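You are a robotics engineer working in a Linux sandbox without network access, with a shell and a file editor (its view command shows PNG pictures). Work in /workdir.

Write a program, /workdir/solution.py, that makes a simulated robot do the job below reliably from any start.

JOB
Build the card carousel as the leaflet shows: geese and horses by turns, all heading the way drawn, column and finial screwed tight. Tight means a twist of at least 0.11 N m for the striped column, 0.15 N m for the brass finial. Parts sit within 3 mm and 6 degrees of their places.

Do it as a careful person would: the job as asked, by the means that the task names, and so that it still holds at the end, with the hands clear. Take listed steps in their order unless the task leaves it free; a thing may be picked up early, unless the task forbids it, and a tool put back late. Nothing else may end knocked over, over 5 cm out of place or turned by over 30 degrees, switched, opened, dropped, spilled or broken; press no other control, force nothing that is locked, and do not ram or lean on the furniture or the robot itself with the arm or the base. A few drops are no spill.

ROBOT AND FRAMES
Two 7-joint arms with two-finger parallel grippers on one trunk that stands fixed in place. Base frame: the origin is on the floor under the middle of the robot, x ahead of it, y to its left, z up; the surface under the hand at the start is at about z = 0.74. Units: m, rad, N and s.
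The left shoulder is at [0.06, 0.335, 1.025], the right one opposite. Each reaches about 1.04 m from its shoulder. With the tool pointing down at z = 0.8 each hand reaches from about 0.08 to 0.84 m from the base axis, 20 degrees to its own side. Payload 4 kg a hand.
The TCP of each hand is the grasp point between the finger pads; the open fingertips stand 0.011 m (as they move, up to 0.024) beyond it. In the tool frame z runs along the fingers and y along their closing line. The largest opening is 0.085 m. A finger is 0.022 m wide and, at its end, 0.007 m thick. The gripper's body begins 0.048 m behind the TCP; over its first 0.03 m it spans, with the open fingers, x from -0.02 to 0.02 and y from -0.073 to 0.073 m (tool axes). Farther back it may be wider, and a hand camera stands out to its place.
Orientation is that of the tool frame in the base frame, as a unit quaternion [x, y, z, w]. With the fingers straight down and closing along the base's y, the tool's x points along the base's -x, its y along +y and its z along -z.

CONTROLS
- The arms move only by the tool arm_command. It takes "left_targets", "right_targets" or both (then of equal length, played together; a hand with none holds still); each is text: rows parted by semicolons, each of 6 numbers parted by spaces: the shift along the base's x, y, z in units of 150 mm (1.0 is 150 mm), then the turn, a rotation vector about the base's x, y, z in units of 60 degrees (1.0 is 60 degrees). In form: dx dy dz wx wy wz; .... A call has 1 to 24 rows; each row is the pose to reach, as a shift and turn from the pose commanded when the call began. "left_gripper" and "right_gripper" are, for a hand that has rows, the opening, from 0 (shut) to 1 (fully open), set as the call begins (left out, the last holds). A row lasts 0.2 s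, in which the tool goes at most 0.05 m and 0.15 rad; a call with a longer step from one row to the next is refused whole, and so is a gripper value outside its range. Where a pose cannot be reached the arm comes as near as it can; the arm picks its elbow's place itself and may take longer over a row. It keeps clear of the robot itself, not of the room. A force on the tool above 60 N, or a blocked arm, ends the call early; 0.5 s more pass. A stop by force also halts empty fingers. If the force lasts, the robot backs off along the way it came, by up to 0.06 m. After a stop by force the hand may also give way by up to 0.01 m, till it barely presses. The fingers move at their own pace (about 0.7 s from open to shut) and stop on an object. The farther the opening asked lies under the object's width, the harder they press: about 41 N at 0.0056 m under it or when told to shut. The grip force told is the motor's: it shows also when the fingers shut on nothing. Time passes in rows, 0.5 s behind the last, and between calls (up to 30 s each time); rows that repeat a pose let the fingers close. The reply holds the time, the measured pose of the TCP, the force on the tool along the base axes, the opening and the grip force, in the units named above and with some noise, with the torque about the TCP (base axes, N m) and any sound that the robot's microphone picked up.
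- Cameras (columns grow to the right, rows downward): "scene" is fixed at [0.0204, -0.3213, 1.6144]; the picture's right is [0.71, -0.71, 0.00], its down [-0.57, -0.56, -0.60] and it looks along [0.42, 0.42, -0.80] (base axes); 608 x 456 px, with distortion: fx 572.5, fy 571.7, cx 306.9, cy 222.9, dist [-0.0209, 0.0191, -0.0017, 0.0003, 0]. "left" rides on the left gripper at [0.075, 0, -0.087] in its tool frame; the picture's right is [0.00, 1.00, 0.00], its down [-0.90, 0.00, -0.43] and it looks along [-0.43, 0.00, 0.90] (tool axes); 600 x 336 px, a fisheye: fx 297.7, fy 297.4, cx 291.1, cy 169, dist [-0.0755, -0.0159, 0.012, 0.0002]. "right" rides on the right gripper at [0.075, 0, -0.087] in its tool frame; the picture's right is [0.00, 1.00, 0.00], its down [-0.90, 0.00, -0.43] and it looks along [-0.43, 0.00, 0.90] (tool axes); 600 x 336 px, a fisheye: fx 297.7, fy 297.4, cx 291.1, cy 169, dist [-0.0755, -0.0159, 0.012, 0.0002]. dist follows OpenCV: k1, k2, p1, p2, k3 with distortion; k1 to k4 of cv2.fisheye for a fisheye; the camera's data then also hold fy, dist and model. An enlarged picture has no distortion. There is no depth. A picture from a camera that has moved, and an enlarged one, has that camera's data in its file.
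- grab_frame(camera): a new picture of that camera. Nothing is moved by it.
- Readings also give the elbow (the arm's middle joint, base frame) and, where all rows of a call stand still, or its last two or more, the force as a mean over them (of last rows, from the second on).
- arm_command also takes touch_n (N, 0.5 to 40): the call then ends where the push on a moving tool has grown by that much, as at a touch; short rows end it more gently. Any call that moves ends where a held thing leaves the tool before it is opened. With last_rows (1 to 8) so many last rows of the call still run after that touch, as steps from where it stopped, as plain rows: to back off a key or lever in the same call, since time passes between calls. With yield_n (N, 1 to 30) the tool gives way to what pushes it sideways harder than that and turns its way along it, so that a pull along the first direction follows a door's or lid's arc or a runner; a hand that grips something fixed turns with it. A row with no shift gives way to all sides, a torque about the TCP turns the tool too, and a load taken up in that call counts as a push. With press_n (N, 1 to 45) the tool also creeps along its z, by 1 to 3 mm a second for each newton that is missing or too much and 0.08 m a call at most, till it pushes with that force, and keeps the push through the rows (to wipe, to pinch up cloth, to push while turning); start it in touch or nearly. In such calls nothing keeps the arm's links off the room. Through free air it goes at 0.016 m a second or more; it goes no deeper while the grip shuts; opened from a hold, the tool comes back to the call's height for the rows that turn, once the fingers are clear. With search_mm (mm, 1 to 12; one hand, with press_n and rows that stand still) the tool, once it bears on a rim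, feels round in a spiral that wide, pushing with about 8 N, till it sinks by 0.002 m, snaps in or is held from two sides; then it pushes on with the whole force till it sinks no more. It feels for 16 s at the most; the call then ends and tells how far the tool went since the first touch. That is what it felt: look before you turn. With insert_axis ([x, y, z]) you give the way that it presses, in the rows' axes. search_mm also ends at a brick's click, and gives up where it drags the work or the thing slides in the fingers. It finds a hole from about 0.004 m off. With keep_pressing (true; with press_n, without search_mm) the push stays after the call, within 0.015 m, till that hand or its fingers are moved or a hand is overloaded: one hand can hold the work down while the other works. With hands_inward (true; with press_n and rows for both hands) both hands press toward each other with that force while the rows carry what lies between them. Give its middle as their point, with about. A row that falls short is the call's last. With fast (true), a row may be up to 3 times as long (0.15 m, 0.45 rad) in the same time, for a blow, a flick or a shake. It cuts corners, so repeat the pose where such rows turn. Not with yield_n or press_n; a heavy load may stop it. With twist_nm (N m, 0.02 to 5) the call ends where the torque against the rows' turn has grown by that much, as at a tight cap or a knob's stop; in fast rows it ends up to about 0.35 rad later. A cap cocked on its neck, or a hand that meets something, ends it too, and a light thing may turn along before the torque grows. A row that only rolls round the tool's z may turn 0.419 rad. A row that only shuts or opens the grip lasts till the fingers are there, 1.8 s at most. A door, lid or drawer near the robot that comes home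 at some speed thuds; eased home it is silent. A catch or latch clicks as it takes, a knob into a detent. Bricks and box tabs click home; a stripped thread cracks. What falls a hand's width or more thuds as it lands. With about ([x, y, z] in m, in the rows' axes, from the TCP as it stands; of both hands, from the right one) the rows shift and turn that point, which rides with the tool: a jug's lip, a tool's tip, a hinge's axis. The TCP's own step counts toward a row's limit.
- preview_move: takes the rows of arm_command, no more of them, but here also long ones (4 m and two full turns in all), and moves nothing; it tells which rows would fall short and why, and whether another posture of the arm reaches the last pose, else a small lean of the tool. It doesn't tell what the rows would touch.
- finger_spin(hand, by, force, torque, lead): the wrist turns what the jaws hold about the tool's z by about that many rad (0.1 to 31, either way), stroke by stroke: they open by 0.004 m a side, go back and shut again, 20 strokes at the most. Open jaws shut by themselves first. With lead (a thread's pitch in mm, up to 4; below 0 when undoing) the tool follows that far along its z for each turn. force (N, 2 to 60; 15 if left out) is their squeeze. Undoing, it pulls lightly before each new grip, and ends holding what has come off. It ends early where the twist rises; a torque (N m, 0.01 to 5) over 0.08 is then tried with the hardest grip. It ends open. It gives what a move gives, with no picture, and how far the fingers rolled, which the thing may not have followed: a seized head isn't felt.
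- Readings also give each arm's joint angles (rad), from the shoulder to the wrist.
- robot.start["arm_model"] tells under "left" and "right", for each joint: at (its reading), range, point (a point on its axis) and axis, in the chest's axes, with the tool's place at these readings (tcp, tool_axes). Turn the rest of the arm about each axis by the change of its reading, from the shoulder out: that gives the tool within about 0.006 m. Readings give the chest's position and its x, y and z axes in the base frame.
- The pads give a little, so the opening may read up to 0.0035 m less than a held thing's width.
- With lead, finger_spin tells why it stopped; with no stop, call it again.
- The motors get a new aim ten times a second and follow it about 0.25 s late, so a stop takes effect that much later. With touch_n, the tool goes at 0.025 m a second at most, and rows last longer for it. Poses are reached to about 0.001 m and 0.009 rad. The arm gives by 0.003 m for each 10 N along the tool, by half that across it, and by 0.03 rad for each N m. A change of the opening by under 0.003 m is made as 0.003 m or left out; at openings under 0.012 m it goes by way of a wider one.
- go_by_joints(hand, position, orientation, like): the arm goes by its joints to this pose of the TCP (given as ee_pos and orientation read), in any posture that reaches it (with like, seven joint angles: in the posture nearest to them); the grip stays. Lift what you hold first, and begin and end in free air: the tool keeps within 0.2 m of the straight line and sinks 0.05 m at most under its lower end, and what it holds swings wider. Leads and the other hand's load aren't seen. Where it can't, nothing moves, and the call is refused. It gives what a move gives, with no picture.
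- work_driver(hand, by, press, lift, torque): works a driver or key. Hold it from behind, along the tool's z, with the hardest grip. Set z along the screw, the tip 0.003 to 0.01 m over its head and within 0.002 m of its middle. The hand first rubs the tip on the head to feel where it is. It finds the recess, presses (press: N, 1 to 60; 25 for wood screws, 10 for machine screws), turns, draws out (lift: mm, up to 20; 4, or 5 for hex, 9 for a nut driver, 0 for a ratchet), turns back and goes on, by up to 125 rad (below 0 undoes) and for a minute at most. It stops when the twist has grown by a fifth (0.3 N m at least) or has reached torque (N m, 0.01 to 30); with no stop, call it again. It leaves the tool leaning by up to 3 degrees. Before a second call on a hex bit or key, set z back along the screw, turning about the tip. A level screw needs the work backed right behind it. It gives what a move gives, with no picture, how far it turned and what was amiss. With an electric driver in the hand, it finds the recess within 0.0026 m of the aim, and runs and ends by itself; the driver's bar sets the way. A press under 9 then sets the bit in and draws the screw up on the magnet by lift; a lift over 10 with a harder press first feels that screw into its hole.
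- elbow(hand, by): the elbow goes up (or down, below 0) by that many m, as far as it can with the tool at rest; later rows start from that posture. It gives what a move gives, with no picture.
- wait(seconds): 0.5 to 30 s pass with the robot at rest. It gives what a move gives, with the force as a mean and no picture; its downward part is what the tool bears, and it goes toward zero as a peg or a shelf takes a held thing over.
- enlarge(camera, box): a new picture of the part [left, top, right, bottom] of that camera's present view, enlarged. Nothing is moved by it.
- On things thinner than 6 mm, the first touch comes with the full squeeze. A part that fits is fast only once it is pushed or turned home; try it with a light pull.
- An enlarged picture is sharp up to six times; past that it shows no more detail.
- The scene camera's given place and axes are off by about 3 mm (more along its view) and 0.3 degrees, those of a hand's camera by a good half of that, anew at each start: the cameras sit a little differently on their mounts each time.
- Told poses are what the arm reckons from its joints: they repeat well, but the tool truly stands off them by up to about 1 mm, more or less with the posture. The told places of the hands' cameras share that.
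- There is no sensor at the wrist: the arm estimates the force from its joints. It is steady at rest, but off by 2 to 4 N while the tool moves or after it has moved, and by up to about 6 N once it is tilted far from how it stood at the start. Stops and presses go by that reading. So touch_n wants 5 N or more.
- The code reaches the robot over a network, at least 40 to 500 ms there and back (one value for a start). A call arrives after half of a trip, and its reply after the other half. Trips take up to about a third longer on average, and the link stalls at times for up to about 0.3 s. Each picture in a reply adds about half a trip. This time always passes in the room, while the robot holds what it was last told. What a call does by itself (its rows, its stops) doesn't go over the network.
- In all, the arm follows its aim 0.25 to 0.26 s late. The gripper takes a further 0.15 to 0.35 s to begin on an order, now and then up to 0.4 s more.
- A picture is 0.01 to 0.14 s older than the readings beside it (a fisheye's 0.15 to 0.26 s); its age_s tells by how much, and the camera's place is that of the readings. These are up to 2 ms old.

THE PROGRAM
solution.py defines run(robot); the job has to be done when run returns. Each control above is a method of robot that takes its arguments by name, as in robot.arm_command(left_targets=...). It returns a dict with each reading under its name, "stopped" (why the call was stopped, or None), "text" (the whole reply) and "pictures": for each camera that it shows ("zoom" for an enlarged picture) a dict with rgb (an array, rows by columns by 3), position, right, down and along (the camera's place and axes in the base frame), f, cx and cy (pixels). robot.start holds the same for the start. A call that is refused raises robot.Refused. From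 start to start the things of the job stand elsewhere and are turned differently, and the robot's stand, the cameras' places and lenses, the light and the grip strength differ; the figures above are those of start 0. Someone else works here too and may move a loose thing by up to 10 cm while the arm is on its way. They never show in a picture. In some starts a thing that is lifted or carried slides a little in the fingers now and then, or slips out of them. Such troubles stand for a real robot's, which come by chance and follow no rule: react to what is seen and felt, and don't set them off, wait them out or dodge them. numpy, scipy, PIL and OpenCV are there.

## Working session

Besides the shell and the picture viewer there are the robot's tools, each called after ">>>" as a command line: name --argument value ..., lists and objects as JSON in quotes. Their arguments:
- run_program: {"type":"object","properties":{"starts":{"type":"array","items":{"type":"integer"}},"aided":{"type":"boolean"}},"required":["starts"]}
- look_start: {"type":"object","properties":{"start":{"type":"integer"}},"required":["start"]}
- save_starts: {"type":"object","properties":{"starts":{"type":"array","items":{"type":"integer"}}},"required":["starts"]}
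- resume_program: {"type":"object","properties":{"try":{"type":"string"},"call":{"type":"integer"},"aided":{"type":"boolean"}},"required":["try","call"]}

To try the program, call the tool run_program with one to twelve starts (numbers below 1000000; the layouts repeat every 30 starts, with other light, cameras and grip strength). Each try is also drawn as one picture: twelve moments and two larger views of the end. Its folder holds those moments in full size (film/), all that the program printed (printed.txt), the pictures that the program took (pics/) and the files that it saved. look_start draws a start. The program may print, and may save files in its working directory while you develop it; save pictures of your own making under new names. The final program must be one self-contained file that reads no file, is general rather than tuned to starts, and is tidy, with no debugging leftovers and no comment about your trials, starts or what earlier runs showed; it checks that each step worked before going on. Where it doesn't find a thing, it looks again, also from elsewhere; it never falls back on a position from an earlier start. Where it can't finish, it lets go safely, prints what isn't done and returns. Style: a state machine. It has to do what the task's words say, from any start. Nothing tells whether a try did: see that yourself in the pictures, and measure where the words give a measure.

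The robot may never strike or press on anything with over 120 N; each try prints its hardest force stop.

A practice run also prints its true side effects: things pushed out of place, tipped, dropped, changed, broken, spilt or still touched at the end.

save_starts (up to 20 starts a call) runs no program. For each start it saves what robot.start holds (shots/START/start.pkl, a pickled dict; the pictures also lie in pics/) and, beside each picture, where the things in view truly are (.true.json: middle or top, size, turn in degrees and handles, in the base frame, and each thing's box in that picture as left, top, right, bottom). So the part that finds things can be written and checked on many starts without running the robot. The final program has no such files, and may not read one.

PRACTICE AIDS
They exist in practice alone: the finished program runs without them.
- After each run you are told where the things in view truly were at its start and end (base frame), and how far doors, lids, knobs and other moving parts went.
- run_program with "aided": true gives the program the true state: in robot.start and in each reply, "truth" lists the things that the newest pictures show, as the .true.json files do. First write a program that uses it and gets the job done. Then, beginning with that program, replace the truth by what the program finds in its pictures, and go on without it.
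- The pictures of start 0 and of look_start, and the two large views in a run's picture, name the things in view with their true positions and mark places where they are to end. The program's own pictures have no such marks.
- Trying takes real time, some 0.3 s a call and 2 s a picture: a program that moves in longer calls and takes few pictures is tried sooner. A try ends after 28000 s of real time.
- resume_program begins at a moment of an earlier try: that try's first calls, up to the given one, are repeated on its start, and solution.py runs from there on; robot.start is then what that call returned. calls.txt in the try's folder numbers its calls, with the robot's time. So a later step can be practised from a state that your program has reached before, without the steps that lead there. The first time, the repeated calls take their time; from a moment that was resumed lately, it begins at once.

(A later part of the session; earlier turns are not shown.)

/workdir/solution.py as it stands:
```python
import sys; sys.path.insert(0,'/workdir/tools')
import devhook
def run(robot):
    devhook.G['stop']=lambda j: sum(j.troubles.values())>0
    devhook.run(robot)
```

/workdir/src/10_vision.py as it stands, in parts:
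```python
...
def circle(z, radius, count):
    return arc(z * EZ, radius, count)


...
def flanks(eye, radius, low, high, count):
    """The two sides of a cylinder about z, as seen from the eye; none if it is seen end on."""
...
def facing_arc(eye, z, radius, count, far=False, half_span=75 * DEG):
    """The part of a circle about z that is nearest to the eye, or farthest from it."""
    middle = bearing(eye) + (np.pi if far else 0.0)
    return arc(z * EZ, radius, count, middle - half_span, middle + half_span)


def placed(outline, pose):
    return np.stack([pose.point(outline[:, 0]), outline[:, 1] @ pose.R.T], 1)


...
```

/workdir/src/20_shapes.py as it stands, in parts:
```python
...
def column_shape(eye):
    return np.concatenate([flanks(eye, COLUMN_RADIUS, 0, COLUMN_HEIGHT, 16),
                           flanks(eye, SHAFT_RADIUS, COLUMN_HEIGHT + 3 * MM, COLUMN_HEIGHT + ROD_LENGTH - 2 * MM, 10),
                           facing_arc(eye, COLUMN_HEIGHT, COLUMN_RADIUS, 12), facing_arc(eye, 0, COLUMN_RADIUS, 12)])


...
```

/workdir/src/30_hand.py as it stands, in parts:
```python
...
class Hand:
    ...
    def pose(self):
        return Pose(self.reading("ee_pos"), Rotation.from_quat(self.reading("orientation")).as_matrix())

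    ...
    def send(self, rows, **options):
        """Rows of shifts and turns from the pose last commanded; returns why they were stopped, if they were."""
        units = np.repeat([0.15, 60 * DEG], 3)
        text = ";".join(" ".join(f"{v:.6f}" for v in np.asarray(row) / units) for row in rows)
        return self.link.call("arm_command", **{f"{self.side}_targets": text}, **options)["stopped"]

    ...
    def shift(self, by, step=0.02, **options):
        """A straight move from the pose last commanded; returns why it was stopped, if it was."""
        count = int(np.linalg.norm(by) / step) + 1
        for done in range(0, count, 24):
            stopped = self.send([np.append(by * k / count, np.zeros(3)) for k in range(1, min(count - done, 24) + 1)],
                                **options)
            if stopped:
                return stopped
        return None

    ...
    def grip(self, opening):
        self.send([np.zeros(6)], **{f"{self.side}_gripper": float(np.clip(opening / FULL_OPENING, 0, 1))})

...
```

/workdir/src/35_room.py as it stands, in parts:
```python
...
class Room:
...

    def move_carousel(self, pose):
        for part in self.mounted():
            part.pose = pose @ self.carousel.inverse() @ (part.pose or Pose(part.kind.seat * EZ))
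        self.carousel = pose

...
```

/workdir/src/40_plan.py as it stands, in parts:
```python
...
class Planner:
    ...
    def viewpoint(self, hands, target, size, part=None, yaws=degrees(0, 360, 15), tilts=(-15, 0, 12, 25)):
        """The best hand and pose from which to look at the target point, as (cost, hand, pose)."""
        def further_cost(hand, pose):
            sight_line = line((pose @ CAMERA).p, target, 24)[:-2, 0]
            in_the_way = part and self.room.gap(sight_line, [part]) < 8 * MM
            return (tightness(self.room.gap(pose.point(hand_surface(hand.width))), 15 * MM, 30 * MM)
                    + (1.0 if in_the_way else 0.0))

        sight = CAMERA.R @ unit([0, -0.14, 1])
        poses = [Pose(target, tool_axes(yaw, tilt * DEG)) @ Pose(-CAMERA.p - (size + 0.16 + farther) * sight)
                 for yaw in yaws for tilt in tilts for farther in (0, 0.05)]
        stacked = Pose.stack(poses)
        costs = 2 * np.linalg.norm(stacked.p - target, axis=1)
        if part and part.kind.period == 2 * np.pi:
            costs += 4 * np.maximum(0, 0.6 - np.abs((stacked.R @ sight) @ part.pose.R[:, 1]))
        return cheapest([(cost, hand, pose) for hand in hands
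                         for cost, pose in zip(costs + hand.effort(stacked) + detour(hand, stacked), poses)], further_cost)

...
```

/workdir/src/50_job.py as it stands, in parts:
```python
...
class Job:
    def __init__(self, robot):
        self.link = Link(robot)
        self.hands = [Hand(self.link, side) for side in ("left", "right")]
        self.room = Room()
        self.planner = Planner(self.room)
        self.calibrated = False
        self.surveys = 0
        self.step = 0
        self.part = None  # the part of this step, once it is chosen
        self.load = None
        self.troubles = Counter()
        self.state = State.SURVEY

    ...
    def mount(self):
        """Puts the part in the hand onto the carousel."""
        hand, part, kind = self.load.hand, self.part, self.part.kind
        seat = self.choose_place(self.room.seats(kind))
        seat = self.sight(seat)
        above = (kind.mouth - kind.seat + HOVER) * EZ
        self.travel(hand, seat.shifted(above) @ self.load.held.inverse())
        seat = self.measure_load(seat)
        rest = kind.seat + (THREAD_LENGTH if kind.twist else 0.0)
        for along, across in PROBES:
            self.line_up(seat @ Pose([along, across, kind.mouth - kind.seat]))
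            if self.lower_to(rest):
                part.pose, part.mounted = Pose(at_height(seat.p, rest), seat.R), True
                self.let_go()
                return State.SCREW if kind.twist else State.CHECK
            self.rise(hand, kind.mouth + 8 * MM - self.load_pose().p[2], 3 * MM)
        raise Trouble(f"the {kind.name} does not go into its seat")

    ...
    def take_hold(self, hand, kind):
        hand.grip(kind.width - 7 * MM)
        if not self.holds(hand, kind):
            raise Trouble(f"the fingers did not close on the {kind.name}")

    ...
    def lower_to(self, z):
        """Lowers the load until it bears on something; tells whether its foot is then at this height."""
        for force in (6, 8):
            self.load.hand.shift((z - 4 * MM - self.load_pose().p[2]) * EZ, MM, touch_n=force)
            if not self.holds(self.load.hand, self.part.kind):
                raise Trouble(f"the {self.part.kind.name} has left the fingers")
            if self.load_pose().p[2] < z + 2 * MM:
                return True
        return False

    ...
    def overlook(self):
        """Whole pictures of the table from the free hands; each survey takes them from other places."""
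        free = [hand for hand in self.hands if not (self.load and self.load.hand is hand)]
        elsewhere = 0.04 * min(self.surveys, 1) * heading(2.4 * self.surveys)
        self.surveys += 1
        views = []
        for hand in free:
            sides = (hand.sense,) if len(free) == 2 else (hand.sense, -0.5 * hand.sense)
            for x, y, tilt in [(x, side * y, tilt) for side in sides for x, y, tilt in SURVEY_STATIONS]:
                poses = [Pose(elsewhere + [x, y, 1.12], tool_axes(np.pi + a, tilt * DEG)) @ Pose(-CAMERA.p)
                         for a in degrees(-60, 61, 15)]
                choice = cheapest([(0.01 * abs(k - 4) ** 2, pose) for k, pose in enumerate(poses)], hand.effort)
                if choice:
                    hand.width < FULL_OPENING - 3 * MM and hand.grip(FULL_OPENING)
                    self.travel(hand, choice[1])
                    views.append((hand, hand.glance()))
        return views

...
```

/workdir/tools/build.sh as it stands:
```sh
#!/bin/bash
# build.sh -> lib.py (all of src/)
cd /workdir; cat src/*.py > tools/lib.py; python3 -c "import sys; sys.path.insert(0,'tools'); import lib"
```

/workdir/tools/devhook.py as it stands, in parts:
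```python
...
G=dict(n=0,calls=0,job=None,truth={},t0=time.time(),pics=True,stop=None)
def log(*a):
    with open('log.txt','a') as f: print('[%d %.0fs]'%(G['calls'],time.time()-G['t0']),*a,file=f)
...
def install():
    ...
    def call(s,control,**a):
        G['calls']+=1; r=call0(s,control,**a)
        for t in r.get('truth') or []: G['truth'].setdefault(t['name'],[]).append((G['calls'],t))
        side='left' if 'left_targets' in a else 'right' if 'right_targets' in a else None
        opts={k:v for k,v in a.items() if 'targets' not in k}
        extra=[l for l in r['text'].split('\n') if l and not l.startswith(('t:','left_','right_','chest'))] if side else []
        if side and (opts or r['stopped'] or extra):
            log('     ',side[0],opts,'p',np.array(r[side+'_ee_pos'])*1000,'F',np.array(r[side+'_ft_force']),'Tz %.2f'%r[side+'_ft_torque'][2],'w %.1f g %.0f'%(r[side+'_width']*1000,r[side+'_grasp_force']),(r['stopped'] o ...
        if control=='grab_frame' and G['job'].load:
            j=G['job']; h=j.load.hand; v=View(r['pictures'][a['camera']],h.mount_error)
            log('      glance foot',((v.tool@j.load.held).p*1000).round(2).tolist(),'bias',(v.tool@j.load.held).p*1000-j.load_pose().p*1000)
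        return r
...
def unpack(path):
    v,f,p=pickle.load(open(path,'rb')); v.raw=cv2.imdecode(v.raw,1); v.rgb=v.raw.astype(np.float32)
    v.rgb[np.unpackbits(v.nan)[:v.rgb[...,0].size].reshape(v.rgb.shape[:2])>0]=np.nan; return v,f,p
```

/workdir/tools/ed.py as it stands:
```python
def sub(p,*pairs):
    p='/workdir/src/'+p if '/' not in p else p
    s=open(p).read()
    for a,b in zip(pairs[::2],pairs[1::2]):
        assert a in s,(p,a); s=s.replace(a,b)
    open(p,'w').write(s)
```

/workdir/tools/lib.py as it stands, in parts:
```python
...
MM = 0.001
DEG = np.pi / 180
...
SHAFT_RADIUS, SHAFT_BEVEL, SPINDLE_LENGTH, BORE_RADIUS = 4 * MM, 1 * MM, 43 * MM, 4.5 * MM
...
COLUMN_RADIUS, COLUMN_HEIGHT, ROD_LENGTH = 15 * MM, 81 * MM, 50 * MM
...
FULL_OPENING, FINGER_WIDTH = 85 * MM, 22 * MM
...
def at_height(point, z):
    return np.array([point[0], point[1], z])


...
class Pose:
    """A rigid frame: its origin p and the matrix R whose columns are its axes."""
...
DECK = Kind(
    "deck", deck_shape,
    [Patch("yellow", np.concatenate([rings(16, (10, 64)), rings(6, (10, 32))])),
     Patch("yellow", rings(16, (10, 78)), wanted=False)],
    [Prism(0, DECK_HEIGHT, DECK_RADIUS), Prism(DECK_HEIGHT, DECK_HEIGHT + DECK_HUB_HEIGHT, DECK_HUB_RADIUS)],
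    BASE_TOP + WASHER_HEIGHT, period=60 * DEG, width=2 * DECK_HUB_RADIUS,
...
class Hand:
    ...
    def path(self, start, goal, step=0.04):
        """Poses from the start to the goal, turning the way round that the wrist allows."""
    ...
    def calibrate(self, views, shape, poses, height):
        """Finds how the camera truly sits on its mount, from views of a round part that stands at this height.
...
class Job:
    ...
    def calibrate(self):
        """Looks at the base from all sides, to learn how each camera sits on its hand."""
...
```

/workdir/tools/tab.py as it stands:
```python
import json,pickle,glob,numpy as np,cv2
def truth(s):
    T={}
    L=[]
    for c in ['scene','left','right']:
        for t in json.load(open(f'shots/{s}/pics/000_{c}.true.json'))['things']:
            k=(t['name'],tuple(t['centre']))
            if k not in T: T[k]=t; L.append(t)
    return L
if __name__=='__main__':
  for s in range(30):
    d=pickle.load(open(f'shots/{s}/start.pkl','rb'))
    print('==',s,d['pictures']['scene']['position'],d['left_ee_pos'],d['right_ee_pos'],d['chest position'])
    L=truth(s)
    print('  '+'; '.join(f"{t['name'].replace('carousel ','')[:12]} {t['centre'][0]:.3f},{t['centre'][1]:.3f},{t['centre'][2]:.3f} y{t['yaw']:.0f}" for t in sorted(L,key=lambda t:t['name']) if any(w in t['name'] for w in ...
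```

```bash
cd /workdir; grep -v "^$" runs/019_start13/log.txt | sed -e "s/\[.\(left\|right\) joints allow.*//" | cut -c1-210 | head -80; python3 - <<'E'
import sys; sys.path.insert(0,'tools')
import devhook,glob
from lib import *
for f in sorted(glob.glob('runs/019_start13/f*calibrate.pkl')):
    v,a,p=devhook.unpack(f); print(f[-28:],v.tool.p*1000,'yaw',round(v.tool.yaw/DEG),'z',v.tool.R[:,2].round(2).tolist())
E
```

```text
[0 0s] == SURVEY washer 0 t=0
[1 3s]       r {} p [ 337.1 -433.3 1062.9] F [2.1 0.4 0.5] Tz 0.05 w 85.3 g 0  
[2 4s]       r {} p [ 300.4 -450.  1070. ] F [1.4 1.4 0.1] Tz -0.14 w 85.3 g 0  
[3 7s]       l {} p [ 349.5  165.5 1034.9] F [-1.9 -0.5 -0.2] Tz 0.01 w 85.3 g 0  
[4 8s]       l {} p [ 345.5  170.5 1031.9] F [-0.9 -1.  -0.9] Tz -0.12 w 85.3 g 0  
[6 10s]       l {} p [ 389.8  161.1 1009.1] F [-1.9 -0.5 -1.8] Tz -0.11 w 85.3 g 0  
[8 12s]       l {} p [ 559.8  165.3 1006.5] F [-0.8 -0.6 -2.7] Tz -0.09 w 85.3 g 0  
[10 15s]       l {} p [ 473.1  374.9 1008.3] F [-0.9 -1.1 -0.4] Tz 0.11 w 85.3 g 0  
[12 17s]       l {} p [ 299.4  449.8 1070.4] F [-0.4  0.1 -0.2] Tz -0.17 w 85.3 g 0  
[13 18s]       r {} p [ 345.  -169.7 1032.6] F [-0.1 -0.2  0.7] Tz 0.00 w 85.3 g 0  
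[15 21s]       r {} p [ 390.4 -162.3 1008.4] F [0.7 2.  1.1] Tz -0.13 w 85.3 g 0  
[17 23s]       r {} p [ 560.  -165.1 1006.3] F [ 1.1  1.7 -1.3] Tz -0.10 w 85.3 g 0  
[19 25s]       r {} p [ 472.8 -374.9 1009.3] F [-0.6  0.3  1.6] Tz -0.15 w 85.3 g 0  
[20 32s]    mat [ 413. -117.  749.] 0 leaflet [ 663. -123.  740.] 1 base [ 467. -117.  780.]; washer [303.  17. 759.]; deck [289. 139. 762.]; column [507.  11. 814.]; goose [ 523. -353.  801.]; goose [ 521. -42
[20 32s] == CALIBRATE washer 0 t=36
[21 36s]       r {} p [ 300.2 -449.9 1069.7] F [1.9 0.3 0.7] Tz -0.10 w 85.3 g 0  
[22 39s]       l {} p [ 478.3 -114.2  881. ] F [0.3 0.6 0.5] Tz 0.02 w 85.3 g 0  
[23 39s]    f001_washer_calibrate sup 0.99 p [ 468.4 -119.3  749.5] d [ 1.4 -2.3  0.5] loc [ 1.4 -2.3  0.5] rot [ 0.  -0.5  0. ]
[24 41s]       l {} p [ 434.6 -134.1  877. ] F [-1.2 -0.5 -0.6] Tz 0.02 w 85.3 g 0  
[25 42s]    f002_washer_calibrate sup 0.98 p [ 468.5 -118.8  750.3] d [ 1.5 -1.8  1.3] loc [ 1.5 -1.8  1.3] rot [ 0.  -0.5  0. ]
[26 44s]       l {} p [471.5 -76.8 874.2] F [-0.9 -1.  -0.9] Tz -0.04 w 85.3 g 0  
[27 44s]    f003_washer_calibrate sup 1.00 p [ 466.5 -118.6  749.2] d [-0.5 -1.6  0.2] loc [-0.5 -1.6  0.2] rot [-0.2 -1.3  0. ]
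[28 46s]       l {} p [ 458.3 -108.8  881.7] F [-1.1  0.3 -0.9] Tz -0.02 w 85.3 g 0  
[29 47s]    f004_washer_calibrate sup 1.00 p [ 465.4 -118.8  749.5] d [-1.6 -1.8  0.5] loc [-1.6 -1.8  0.5] rot [-0.2  0.3  0. ]
[30 49s]       l {} p [ 427.8 -128.2  875.5] F [ 0.2 -0.1 -1.6] Tz -0.08 w 85.3 g 0  
[31 50s]    f005_washer_calibrate sup 0.96 p [ 465.8 -120.8  749. ] d [-1.2 -3.8  0. ] loc [-1.2 -3.8  0. ] rot [-0.  4.  0.]
[32 52s]       l {} p [478.7 -82.7 875.8] F [-1.5 -0.8  0. ] Tz 0.09 w 85.3 g 0  
[33 52s]    f006_washer_calibrate sup 0.98 p [ 465.8 -122.2  750.5] d [-1.2 -5.2  1.5] loc [-1.2 -5.2  1.5] rot [-0.5  0.2  0. ]
[34 55s]       l {} p [ 299.3  450.7 1070. ] F [-1.5 -0.3 -0.5] Tz -0.03 w 85.3 g 0  
[35 58s]       r {} p [ 476.8 -126.5  881.3] F [1.5 0.  0.5] Tz 0.03 w 85.3 g 0  
[36 59s]    f007_washer_calibrate sup 1.00 p [ 467.5 -119.4  753.2] d [0.7 0.7 4.2] loc [0.7 0.7 4.2] rot [-0.2  0.1  0. ]
[37 60s]       r {} p [ 462.  -109.   882.1] F [1.9 1.8 1.1] Tz -0.05 w 85.3 g 0  
[38 61s]    f008_washer_calibrate sup 0.99 p [ 467.9 -118.7  753.2] d [1.1 1.4 4.2] loc [1.1 1.4 4.2] rot [-0.   0.1  0. ]
[39 62s]       r {} p [ 464.2 -131.5  881.7] F [2.1 0.3 0.3] Tz 0.04 w 85.3 g 0  
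[40 63s]    f009_washer_calibrate sup 0.98 p [ 468.2 -119.2  753.1] d [1.5 0.9 4.1] loc [1.5 0.9 4.1] rot [ 0.1 -0.   0. ]
[41 65s]       r {} p [ 455.4 -124.3  881.1] F [ 1.2 -0.6  0.4] Tz -0.02 w 85.3 g 0  
[42 65s]    f010_washer_calibrate sup 1.00 p [ 468.6 -119.5  753. ] d [1.8 0.6 4. ] loc [1.8 0.6 4. ] rot [ 0.  -0.1  0. ]
[43 67s]       r {} p [ 457.7 -113.2  882. ] F [ 1.6  0.9 -0.6] Tz 0.06 w 85.3 g 0  
[44 68s]    f011_washer_calibrate sup 1.00 p [ 468.1 -119.9  753. ] d [1.3 0.2 4. ] loc [1.3 0.2 4. ] rot [ 0.  -0.3  0. ]
[45 69s]       r {} p [ 465.3 -156.2  876.3] F [ 1.   0.2 -1. ] Tz 0.07 w 85.3 g 0  
[46 70s]    f012_washer_calibrate sup 0.95 p [ 468.2 -121.1  752.5] d [ 1.5 -1.   3.5] loc [ 1.5 -1.   3.5] rot [ 0.3 -0.2  0. ]
[46 76s]    mat [ 413. -117.  749.] 0 leaflet [ 663. -123.  740.] 1 base [ 469. -119.  780.]; washer [305.  17. 759.]; deck [291. 137. 762.]; column [509.  11. 814.]; goose [ 525. -351.  801.]; goose [ 521. -42
[46 76s] == PICK washer 0 t=90
[47 80s]       r {} p [314.9   6.4 840.8] F [ 2.5 -0.3 -0.4] Tz 0.16 w 85.3 g 0  
[48 81s]    f013_washer_measure sup 1.00 p [303.   16.3 756.3] d [-2.  -0.7 -0.7] loc [-2.  -0.7 -0.7] rot [0. 0. 0.]
[48 81s]    plan 0.38 right z [0.0, 0.0, -1.0] x [0.97, 0.26, 0.0]
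[49 84s]       r {} p [303.   16.6 807. ] F [ 1.1 -0.8  0.8] Tz -0.13 w 85.3 g 0  
[50 85s]       r {'right_gripper': 0.5176470588235293} p [303.   16.5 807.1] F [ 1.  -0.8  0.8] Tz -0.14 w 44.4 g 0  
[51 86s]    f014_washer_measure sup 1.00 p [303.4  16.3 756.5] d [ 0.5 -0.   0.2] loc [ 0.5 -0.   0.2] rot [0. 0. 0.]
[52 86s]       r {} p [302.8  15.9 788.8] F [0.2 1.2 1.2] Tz 0.03 w 44.1 g 0  
[53 87s]       r {'touch_n': 10} p [303.7  16.5 780. ] F [2.7 0.4 1.4] Tz 0.08 w 44.1 g 0  
[54 89s]       r {'right_gripper': 0.29411764705882354} p [303.8  16.5 780.2] F [ 2.8 -0.5  0.2] Tz 0.05 w 30.7 g 19  
[55 92s]       r {} p [304.2  16.7 806.1] F [1.1 0.9 1.4] Tz -0.07 w 30.7 g 19  
[55 92s] == MOUNT washer 0 t=112
[56 94s]       r {} p [ 400.9 -121.8  848.8] F [ 2.  -0.1  0.4] Tz 0.13 w 30.7 g 19  
[57 95s]    f015_washer_locate_carousel sup 1.00 p [ 468.6 -119.3    0. ] d [-0.4 -0.3  0. ] loc [-0.4 -0.3  0. ] rot [0. 0. 0.]
[58 97s]    f016_washer_measure_mouth sup 0.92 p [ 468.4 -119.1  812. ] d [-0.3  0.2  0. ] loc [-0.2  0.2  0. ] rot [0. 0. 0.]
[59 98s]       r {} p [ 468.9 -119.2  860.9] F [ 0.8  1.9 -0.2] Tz -0.02 w 30.7 g 19  
[60 99s]    f017_washer_measure_load sup 1.00 p [ 468.7 -120.   837.4] d [-0.  -0.6  0.2] loc [-0.2 -0.5  0.2] rot [-0.  -0.1  0. ]
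[61 100s]       glance foot [468.57, -119.84, 837.44] bias [0.  0.1 0.1]
[62 103s]       r {} p [ 469.  -118.   843.5] F [1.9 0.  0.1] Tz -0.10 w 30.7 g 19  
[63 104s]       glance foot [468.76, -119.12, 819.89] bias [ 0.1 -0.3 -0. ]
[64 106s]       r {} p [ 467.8 -117.8  837.8] F [1.1 0.7 0.9] Tz -0.07 w 30.7 g 19  
[65 107s]       glance foot [467.93, -118.67, 814.07] bias [ 0.5 -0.1 -0.2]
[66 109s]       r {} p [ 469.  -118.4  844.3] F [ 1.9 -0.1 -0.9] Tz 0.04 w 30.7 g 18  
[67 110s]       glance foot [469.05, -119.35, 820.45] bias [ 0.4 -0.2 -0.3]
[68 112s]       r {} p [ 468.4 -118.1  837.7] F [2.6 1.9 0.4] Tz -0.02 w 30.7 g 19  
[69 113s]       glance foot [468.31, -118.84, 813.97] bias [ 0.3  0.1 -0.2]
[70 123s]       r {'touch_n': 6} p [ 468.1 -118.3  814.9] F [1.3 0.1 0.6] Tz -0.14 w 30.7 g 19  
[71 134s]       r {'touch_n': 6} p [ 468.3 -118.3  793.2] F [ 1.1 -0.1  5.6] Tz -0.02 w 30.7 g 19  
[72 137s]       r {'touch_n': 6} p [ 468.3 -118.3  793.1] F [ 0.  -0.9 10. ] Tz -0.01 w 30.7 g 19  
[73 142s]       r {'right_gripper': 0.5176470588235293} p [ 468.1 -118.4  793.4] F [ 1.9 -0.6  1.1] Tz -0.06 w 43.5 g 0  
[74 143s]       r {} p [ 468.3 -118.1  816.5] F [ 2.   0.2 -0.2] Tz 0.06 w 44.1 g 0  
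[74 143s] == CHECK washer 0 t=141
[75 145s]       r {} p [ 480.5 -126.1  852.5] F [ 0.9 -1.5 -0.7] Tz -0.04 w 44.1 g 0  
[76 146s]    f018_washer_locate_carousel sup 0.88 p [ 467.6 -119.3    0. ] d [-1.  -0.1  0. ] loc [-1.  -0.1  0. ] rot [0. 0. 0.]
[77 147s]    f019_washer_check sup 0.89 p [ 467.4 -119.3  768.8] d [ 0.1 -0.1 -0.2] loc [ 0.  -0.1 -0.2] rot [ 0.1 -0.2  0. ]
[77 147s] == PICK deck 1 t=145
[78 149s]       r {} p [334.3 111.8 884.4] F [ 2.1 -1.6  1.1] Tz -0.11 w 43.5 g 0  
[79 150s]    f020_deck_measure sup 0.99 p [289.2 139.7 748.7] d [-1.8  2.7 -0.3] loc [ 0.8  3.1 -0.3] rot [ 0.   0.  -0.4]
13/f001_washer_calibrate.pkl [ 478.1 -114.1  881.3] yaw 12 z [-0.0, -0.0, -1.0]
13/f002_washer_calibrate.pkl [ 434.6 -134.4  877.1] yaw 28 z [0.38, 0.2, -0.9]
13/f003_washer_calibrate.pkl [471.2 -77.2 874.5] yaw 84 z [-0.03, -0.26, -0.97]
13/f004_washer_calibrate.pkl [ 458.1 -109.1  881.8] yaw -220 z [0.0, -0.01, -1.0]
13/f005_washer_calibrate.pkl [ 427.7 -128.7  875.8] yaw -164 z [0.25, 0.07, -0.97]
13/f006_washer_calibrate.pkl [478.3 -82.8 875.8] yaw -108 z [-0.13, -0.4, -0.91]
13/f007_washer_calibrate.pkl [ 477.  -126.8  881.2] yaw -32 z [0.0, -0.0, -1.0]
13/f008_washer_calibrate.pkl [ 462.6 -109.1  882. ] yaw -68 z [0.08, -0.2, -0.98]
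13/f009_washer_calibrate.pkl [ 464.6 -131.6  881.2] yaw -104 z [-0.0, -0.01, -1.0]
13/f010_washer_calibrate.pkl [ 455.9 -124.3  881. ] yaw -160 z [0.0, 0.0, -1.0]
13/f011_washer_calibrate.pkl [ 457.5 -113.6  881.6] yaw -216 z [-0.0, -0.0, -1.0]
13/f012_washer_calibrate.pkl [ 465.7 -156.3  875.9] yaw 88 z [0.02, 0.42, -0.91]
```

```bash
cd /workdir; grep -v "^$" runs/019_start13/log.txt | sed -e "s/\[.\(left\|right\) joints allow.*//" | cut -c1-170 | sed -n 81,125p; ls runs/019_start13 | head -80 | tr '\n' ' '; python3 tools/tab.py 2>&1 | sed -n 1,3p
```

```text
[79 150s]    plan 0.09 right z [0.0, 0.0, -1.0] x [1.0, 0.07, 0.0]
[80 151s]       r {} p [289.9 139.3 822.6] F [ 1.2 -0.9 -0.3] Tz 0.07 w 44.1 g 0  
[81 152s]       r {'right_gripper': 0.49411764705882344} p [290.1 139.3 822.8] F [ 1.2 -0.9 -0.3] Tz 0.07 w 44.1 g 0  
[82 153s]    f021_deck_measure sup 0.97 p [289.5 139.3 748.9] d [ 0.3 -0.4  0.2] loc [-0.1 -0.4  0.2] rot [ 0.  0. -0.]
[83 154s]       r {} p [289.6 139.7 802.9] F [ 1.2  0.2 -0.5] Tz 0.06 w 44.1 g 0  
[84 155s]       r {'touch_n': 10} p [289.2 139.  784.3] F [ 1.8 -0.5  1.3] Tz 0.11 w 43.5 g 0  
[85 157s]       r {'right_gripper': 0.27058823529411763} p [289.5 138.8 784.7] F [ 1.9 -1.   1.1] Tz 0.10 w 28.7 g 10  
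[86 160s]       r {} p [289.3 139.1 809.7] F [0.9 0.4 0.3] Tz 0.00 w 28.7 g 11  
[86 160s] == MOUNT deck 1 t=159
[87 163s]       r {} p [ 376.8 -158.1  856.8] F [1.7 0.8 1.3] Tz 0.06 w 28.7 g 11  
[88 164s]    f022_deck_locate_carousel sup 0.93 p [ 467.  -119.2    0. ] d [-0.6  0.1  0. ] loc [-0.6  0.1  0. ] rot [0. 0. 0.]
[89 165s]    f023_deck_measure_mouth sup 0.89 p [ 467.4 -119.4  812. ] d [ 0.3 -0.2  0. ] loc [-0.2 -0.3  0. ] rot [0. 0. 0.]
[90 166s]       r {} p [ 376.  -157.6  876.6] F [2.1 0.6 0.3] Tz -0.07 w 28.7 g 11  
[91 168s]       r {} p [ 467.5 -119.2  876.7] F [ 0.4 -0.5 -1. ] Tz -0.02 w 28.4 g 10  
[92 169s]       r {} p [ 467.6 -119.4  873. ] F [-0.7 -0.3  0.3] Tz -0.09 w 28.4 g 10  
[93 170s]    f024_deck_measure_load sup 0.78 p [ 467.9 -120.1  837. ] d [-0.  -0.8  0.1] loc [-0.8  0.2  0.1] rot [ 0.3  0.1 -0. ]
[94 171s]       glance foot [467.87, -120.21, 836.98] bias [ 0.4 -0.1 -0.2]
[95 173s]       r {} p [ 467.2 -118.8  856.1] F [-0.7  2.1  0.1] Tz 0.04 w 28.4 g 10  
[96 174s]       glance foot [467.33, -119.91, 819.99] bias [ 0.2 -0.4 -0.3]
[97 176s]       r {} p [ 467.2 -118.5  850.4] F [2.7 0.2 0. ] Tz 0.02 w 28.4 g 9  
[98 177s]       glance foot [467.43, -119.41, 814.29] bias [ 0.3 -0.2 -0.3]
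[99 185s]       r {'touch_n': 6} p [ 467.3 -118.4  826.9] F [2.8 0.3 1.1] Tz 0.03 w 28.4 g 10  
[100 194s]       r {'touch_n': 6} p [ 467.7 -118.2  808.4] F [ 2.7 -1.4  1.4] Tz 0.02 w 28.4 g 10 stopped in row 22 (right hand): the force on the tool changed by as much
[101 197s]       r {'right_gripper': 0.49411764705882344} p [ 467.7 -118.2  808.4] F [ 2.5 -1.2  0.9] Tz 0.02 w 41.5 g 0  
[102 198s]       r {} p [ 467.2 -117.7  846.8] F [1.  1.3 0.3] Tz 0.00 w 42.0 g 0  
[102 198s] == CHECK deck 1 t=186
[103 200s]       r {} p [ 485.7 -108.7  916.6] F [ 0.7 -0.9  0.9] Tz 0.03 w 42.0 g 0  
[104 200s]    f025_deck_locate_carousel sup 0.99 p [ 467.3 -119.     0. ] d [0.3 0.3 0. ] loc [0.3 0.3 0. ] rot [  0.    0.  -11.4]
[105 201s]    f026_deck_check sup 0.66 p [ 467.1 -118.9  772.5] d [-0.5  0.3 -0.5] loc [ 0.3  0.5 -0.5] rot [ 0.2 -0.  -0.8]
[105 201s] == PICK column 2 t=188
[106 203s]       r {} p [499.6 -28.  937.7] F [-0.6  0.  -0.4] Tz 0.10 w 42.0 g 0  
[107 204s]    f027_column_measure sup 0.42 p [506.1   4.2 749. ] d [-2.9 -6.8  0. ] loc [-2.9 -6.8  0. ] rot [0. 0. 0.]
[107 204s] !! TROUBLE the column is not where it was seen
[107 204s] == RECOVER column 2 t=192
calls.txt f001_washer_calibrate.jpg f001_washer_calibrate.pkl f002_washer_calibrate.jpg f002_washer_calibrate.pkl f003_washer_calibrate.jpg f003_washer_calibrate.pkl f004_washer_calibrate.jpg f004_washer_calibrate.pkl f005_washer_calibrate.jpg f005_washer_calibrate.pkl f006_washer_calibrate.jpg f006_washer_calibrate.pkl f007_washer_calibrate.jpg f007_washer_calibrate.pkl f008_washer_calibrate.jpg f008_washer_calibrate.pkl f009_washer_calibrate.jpg f009_washer_calibrate.pkl f010_washer_calibrate.jpg f010_washer_calibrate.pkl f011_washer_calibrate.jpg f011_washer_calibrate.pkl f012_washer_calibrate.jpg f012_washer_calibrate.pkl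 f013_washer_measure.jpg f013_washer_measure.pkl f014_washer_measure.jpg f014_washer_measure.pkl f015_washer_locate_carousel.jpg f015_washer_locate_carousel.pkl f016_washer_measure_mouth.jpg f016_washer_measure_mouth.pkl f017_washer_measure_load.jpg f017_washer_measure_load.pkl f018_washer_locate_carousel.jpg f018_washer_locate_carousel.pkl f019_washer_check.jpg f019_washer_check.pkl f020_deck_measure.jpg f020_deck_measure.pkl f021_deck_measure.jpg f021_deck_measure.pkl f022_deck_locate_carousel.jpg f022_deck_locate_carousel.pkl f023_deck_measure_mouth.jpg f023_deck_measure_mouth.pkl f024_deck_measure_load.jpg f024_deck_measure_load.pkl f025_deck_locate_carousel.jpg f025_deck_locate_carousel.pkl f026_deck_check.jpg f026_deck_check.pkl f027_column_measure.jpg f027_column_measure.pkl film film.png log.txt pics printed.txt solution.py state_000.pkl state_020.pkl state_046.pkl state_055.pkl state_074.pkl state_077.pkl state_086.pkl state_102.pkl state_105.pkl views1.pkl == 0 [ 0.0204 -0.3213  1.6144] [0.4883, 0.2383, 1.0564] [0.5198, -0.1595, 1.027] [-0.0, 0.0, 1.0247]
  brass finial 0.369,-0.093,0.762 y41; base 0.456,0.062,0.780 y-90; deck 0.277,0.331,0.762 y176; goose 0.430,-0.093,0.801 y-90; goose 0.510,-0.244,0.801 y-90; goose 0.510,-0.169,0.801 y-90; horse 0.430,-0.169,0.801 y-90; horse 0.510,-0.094,0.801 y-90; horse 0.430,-0.244,0.801 y-90; leaflet 0.725,0.061,0.873 y-90; project boar 0.401,0.062,0.751 y-90; pennant flag 0.320,-0.191,0.777 y-90; plastic wash 0.291,0.197,0.759 y-90; striped cano 0.483,0.327,0.773 y-90; striped colu 0.571,0.156,0.764 y20
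== 1 [0.0462 0.6225 1.4107] [0.4197, 0.1878, 1.0779] [0.5008, -0.2121, 1.0328] [0.0001, 0.0001, 1.0249]
```

```bash
cd /workdir; python3 - <<'E'
import sys; sys.path.insert(0,'tools')
from ed import sub
sub('10_vision.py','''def placed(outline, pose):''','''def upper_rim(eye, z, radius, count):
    """The upper rim of a cylinder about z: all of it if the eye is well above it, else its near side."""
    from_above = eye[2] - z > 0.4 * np.hypot(eye[0], eye[1])
    return circle(z, radius, 2 * count) if from_above else facing_arc(eye, z, radius, count)


def placed(outline, pose):''')
sub('20_shapes.py','''    return np.concatenate([flanks(eye, COLUMN_RADIUS, 0, COLUMN_HEIGHT, 16),
                           flanks(eye, SHAFT_RADIUS, COLUMN_HEIGHT + 3 * MM, COLUMN_HEIGHT + ROD_LENGTH - 2 * MM, 10),
                           facing_arc(eye, COLUMN_HEIGHT, COLUMN_RADIUS, 12), facing_arc(eye, 0, COLUMN_RADIUS, 12)])''',
'''    tip = COLUMN_HEIGHT + ROD_LENGTH - SHAFT_BEVEL
    return np.concatenate([facing_arc(eye, 0, COLUMN_RADIUS, 12), flanks(eye, COLUMN_RADIUS, 0, COLUMN_HEIGHT, 16),
                           upper_rim(eye, COLUMN_HEIGHT, COLUMN_RADIUS, 12), upper_rim(eye, tip, SHAFT_RADIUS, 5),
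                           flanks(eye, SHAFT_RADIUS, COLUMN_HEIGHT + 3 * MM, tip - MM, 10)])''')
sub('40_plan.py','''        if part and part.kind.period == 2 * np.pi:
            costs += 4 * np.maximum(0, 0.6 - np.abs((stacked.R @ sight) @ part.pose.R[:, 1]))
''','''        if part:
            _, across, along = np.abs((stacked.R @ sight) @ part.pose.R).T
            costs += 6 * np.maximum(0, along - np.cos(28 * DEG)) ** 0.5
            if part.kind.period == 2 * np.pi:
                costs += 4 * np.maximum(0, 0.6 - across)
''')
sub('35_room.py','''    def move_carousel(self, pose):''','''    def add_to_carousel(self, part, pose):
        part.pose, part.mounted = pose, True
        if part.kind is DECK:
            self.carousel = Pose(self.carousel.p, pose.R)

    def move_carousel(self, pose):''')
sub('50_job.py','''                part.pose, part.mounted = Pose(at_height(seat.p, rest), seat.R), True
''','''                self.room.add_to_carousel(part, Pose(at_height(seat.p, rest), seat.R))
''','''        hand.grip(kind.width - 7 * MM)''','''        hand.grip(0.0)''',
'''EZ, MM, touch_n=force)''','''EZ, 1.3 * MM, touch_n=force)''',
'''                    hand.width < FULL_OPENING - 3 * MM and hand.grip(FULL_OPENING)
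''','',
'''            sides = (hand.sense,) if''','''            hand.grip(FULL_OPENING)
            sides = (hand.sense,) if''',
'''        self.surveys = 0
''','''        self.surveys = 0
        self.views = []   # of the last survey, each with the hand that took it
''')
sub('30_hand.py','''        for done in range(0, count, 24):
            stopped = self.send([np.append(by * k / count, np.zeros(3)) for k in range(1, min(count - done, 24) + 1)],
                                **options)
''','''        for rows in np.array_split(np.tile(np.append(by / count, np.zeros(3)), (count, 1)), -(-count // 24)):
            stopped = self.send(np.cumsum(rows, axis=0), **options)
''')
sub('tools/devhook.py',"not l.startswith(('t:','left_','right_','chest'))]","not l.startswith(('t:','left_','right_','chest','left joints','right joints'))]")
E
sed -i "s#^sub('tools/#sub('/workdir/tools/#" /dev/null; grep -n "joints" tools/devhook.py | head -2; bash tools/build.sh; cat solution.py; cat runs/019_start13/calls.txt | sed -n 103,107p | cut -c1-150
```

```text
45:        extra=[l for l in r['text'].split('\n') if l and not l.startswith(('t:','left_','right_','chest','left joints','right joints'))] if side else []
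import sys; sys.path.insert(0,'/workdir/tools')
import devhook
def run(robot):
    devhook.G['stop']=lambda j: sum(j.troubles.values())>0
    devhook.run(robot)
103 187.7 s arm_command
104 188.0 s enlarge
105 188.4 s enlarge
106 191.7 s arm_command
107 191.9 s enlargesed: couldn't edit /dev/null: not a regular file
```

```bash
cd /workdir; cat > tools/sol.sh <<'E'
#!/bin/bash
# sol.sh [state.pkl] [stop expr]  -> dev stub
cd /workdir; bash tools/build.sh
S=${1:+\'/workdir/runs/$1\'}
cat > solution.py <<F
import sys; sys.path.insert(0,'/workdir/tools')
import devhook
def run(robot):
    devhook.G['stop']=lambda j: ${2:-sum(j.troubles.values())>0}
    devhook.run(robot,${S:-None})
F
E
chmod +x tools/sol.sh; tools/sol.sh 019_start13/state_105.pkl; cat solution.py
cat > tools/lg.sh <<'E'
#!/bin/bash
# lg.sh run [from-line] : short log
grep -v "^$" /workdir/runs/$1*/log.txt | sed -e 's/  */ /g; s/\[ /[/g; s/stopped in row/STOP row/; s/_gripper//; s/\([0-9]\.[0-9][0-9][0-9]\)[0-9]*/\1/g' | tail -n +${2:-1} | cut -c1-${3:-200}
E
chmod +x tools/lg.sh
```

```text
import sys; sys.path.insert(0,'/workdir/tools')
import devhook
def run(robot):
    devhook.G['stop']=lambda j: sum(j.troubles.values())>0
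    devhook.run(robot,'/workdir/runs/019_start13/state_105.pkl')
```

>>> resume_program --try "019_start13" --call 105 --aided true

```text
start 13: the program ran to its end; ended at 462 s after 117 calls; force stops 0; side effects: cr column is still touched; picture: runs/020_start13/film.png
truly, at the start (base frame, m): carousel base middle [0.467, -0.12, 0.78], turned -90.0 degrees; plastic washer middle [0.302, 0.016, 0.759], turned -90.0 degrees; carousel deck middle [0.289, 0.139, 0.762], turned -161.0 degrees; carousel goose middle [0.441, -0.275, 0.801], turned -90.0 degrees; carousel horse middle [0.441, -0.35, 0.801], turned -90.0 degrees; carousel goose middle [0.521, -0.425, 0.801], turned -90.0 degrees; carousel horse middle [0.521, -0.275, 0.801], turned -90.0 degrees; carousel goose middle [0.521, -0.35, 0.801], turned -90.0 degrees; carousel horse middle [0.441, -0.425, 0.801], turned -90.0 degrees; striped canopy middle [0.495, 0.145, 0.773], turned -90.0 degrees; pennant flag middle [0.331, -0.372, 0.777], turned -90.0 degrees; striped column middle [0.507, 0.015, 0.814], turned -90.0 degrees; brass finial middle [0.325, -0.162, 0.762], turned 128.0 degrees; carousel project board middle [0.412, -0.12, 0.751], turned -90.0 degrees; carousel leaflet middle [0.757, -0.12, 0.873], turned -88.0 degrees; scalloped mount middle [0.573, -0.665, 0.799], turned -90.0 degrees
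truly, at the end (base frame, m): carousel base middle [0.468, -0.117, 0.78], turned -91.0 degrees; plastic washer middle [0.468, -0.116, 0.771], turned -78.0 degrees; carousel deck middle [0.468, -0.116, 0.786], turned -102.0 degrees; carousel goose middle [0.441, -0.274, 0.801], turned -90.0 degrees; carousel horse middle [0.441, -0.35, 0.801], turned -90.0 degrees; carousel goose middle [0.521, -0.425, 0.801], turned -90.0 degrees; carousel horse middle [0.521, -0.275, 0.801], turned -90.0 degrees; carousel goose middle [0.521, -0.35, 0.801], turned -90.0 degrees; carousel horse middle [0.441, -0.425, 0.801], turned -90.0 degrees; striped canopy middle [0.495, 0.145, 0.773], turned -90.0 degrees; pennant flag middle [0.331, -0.372, 0.777], turned -90.0 degrees; striped column middle [0.468, -0.117, 0.868], turned 98.0 degrees; brass finial middle [0.325, -0.162, 0.762], turned 128.0 degrees; carousel project board middle [0.412, -0.119, 0.751], turned -90.0 degrees; carousel leaflet middle [0.757, -0.12, 0.873], turned -88.0 degrees
SCREW, step 3: the column does not get tight
```

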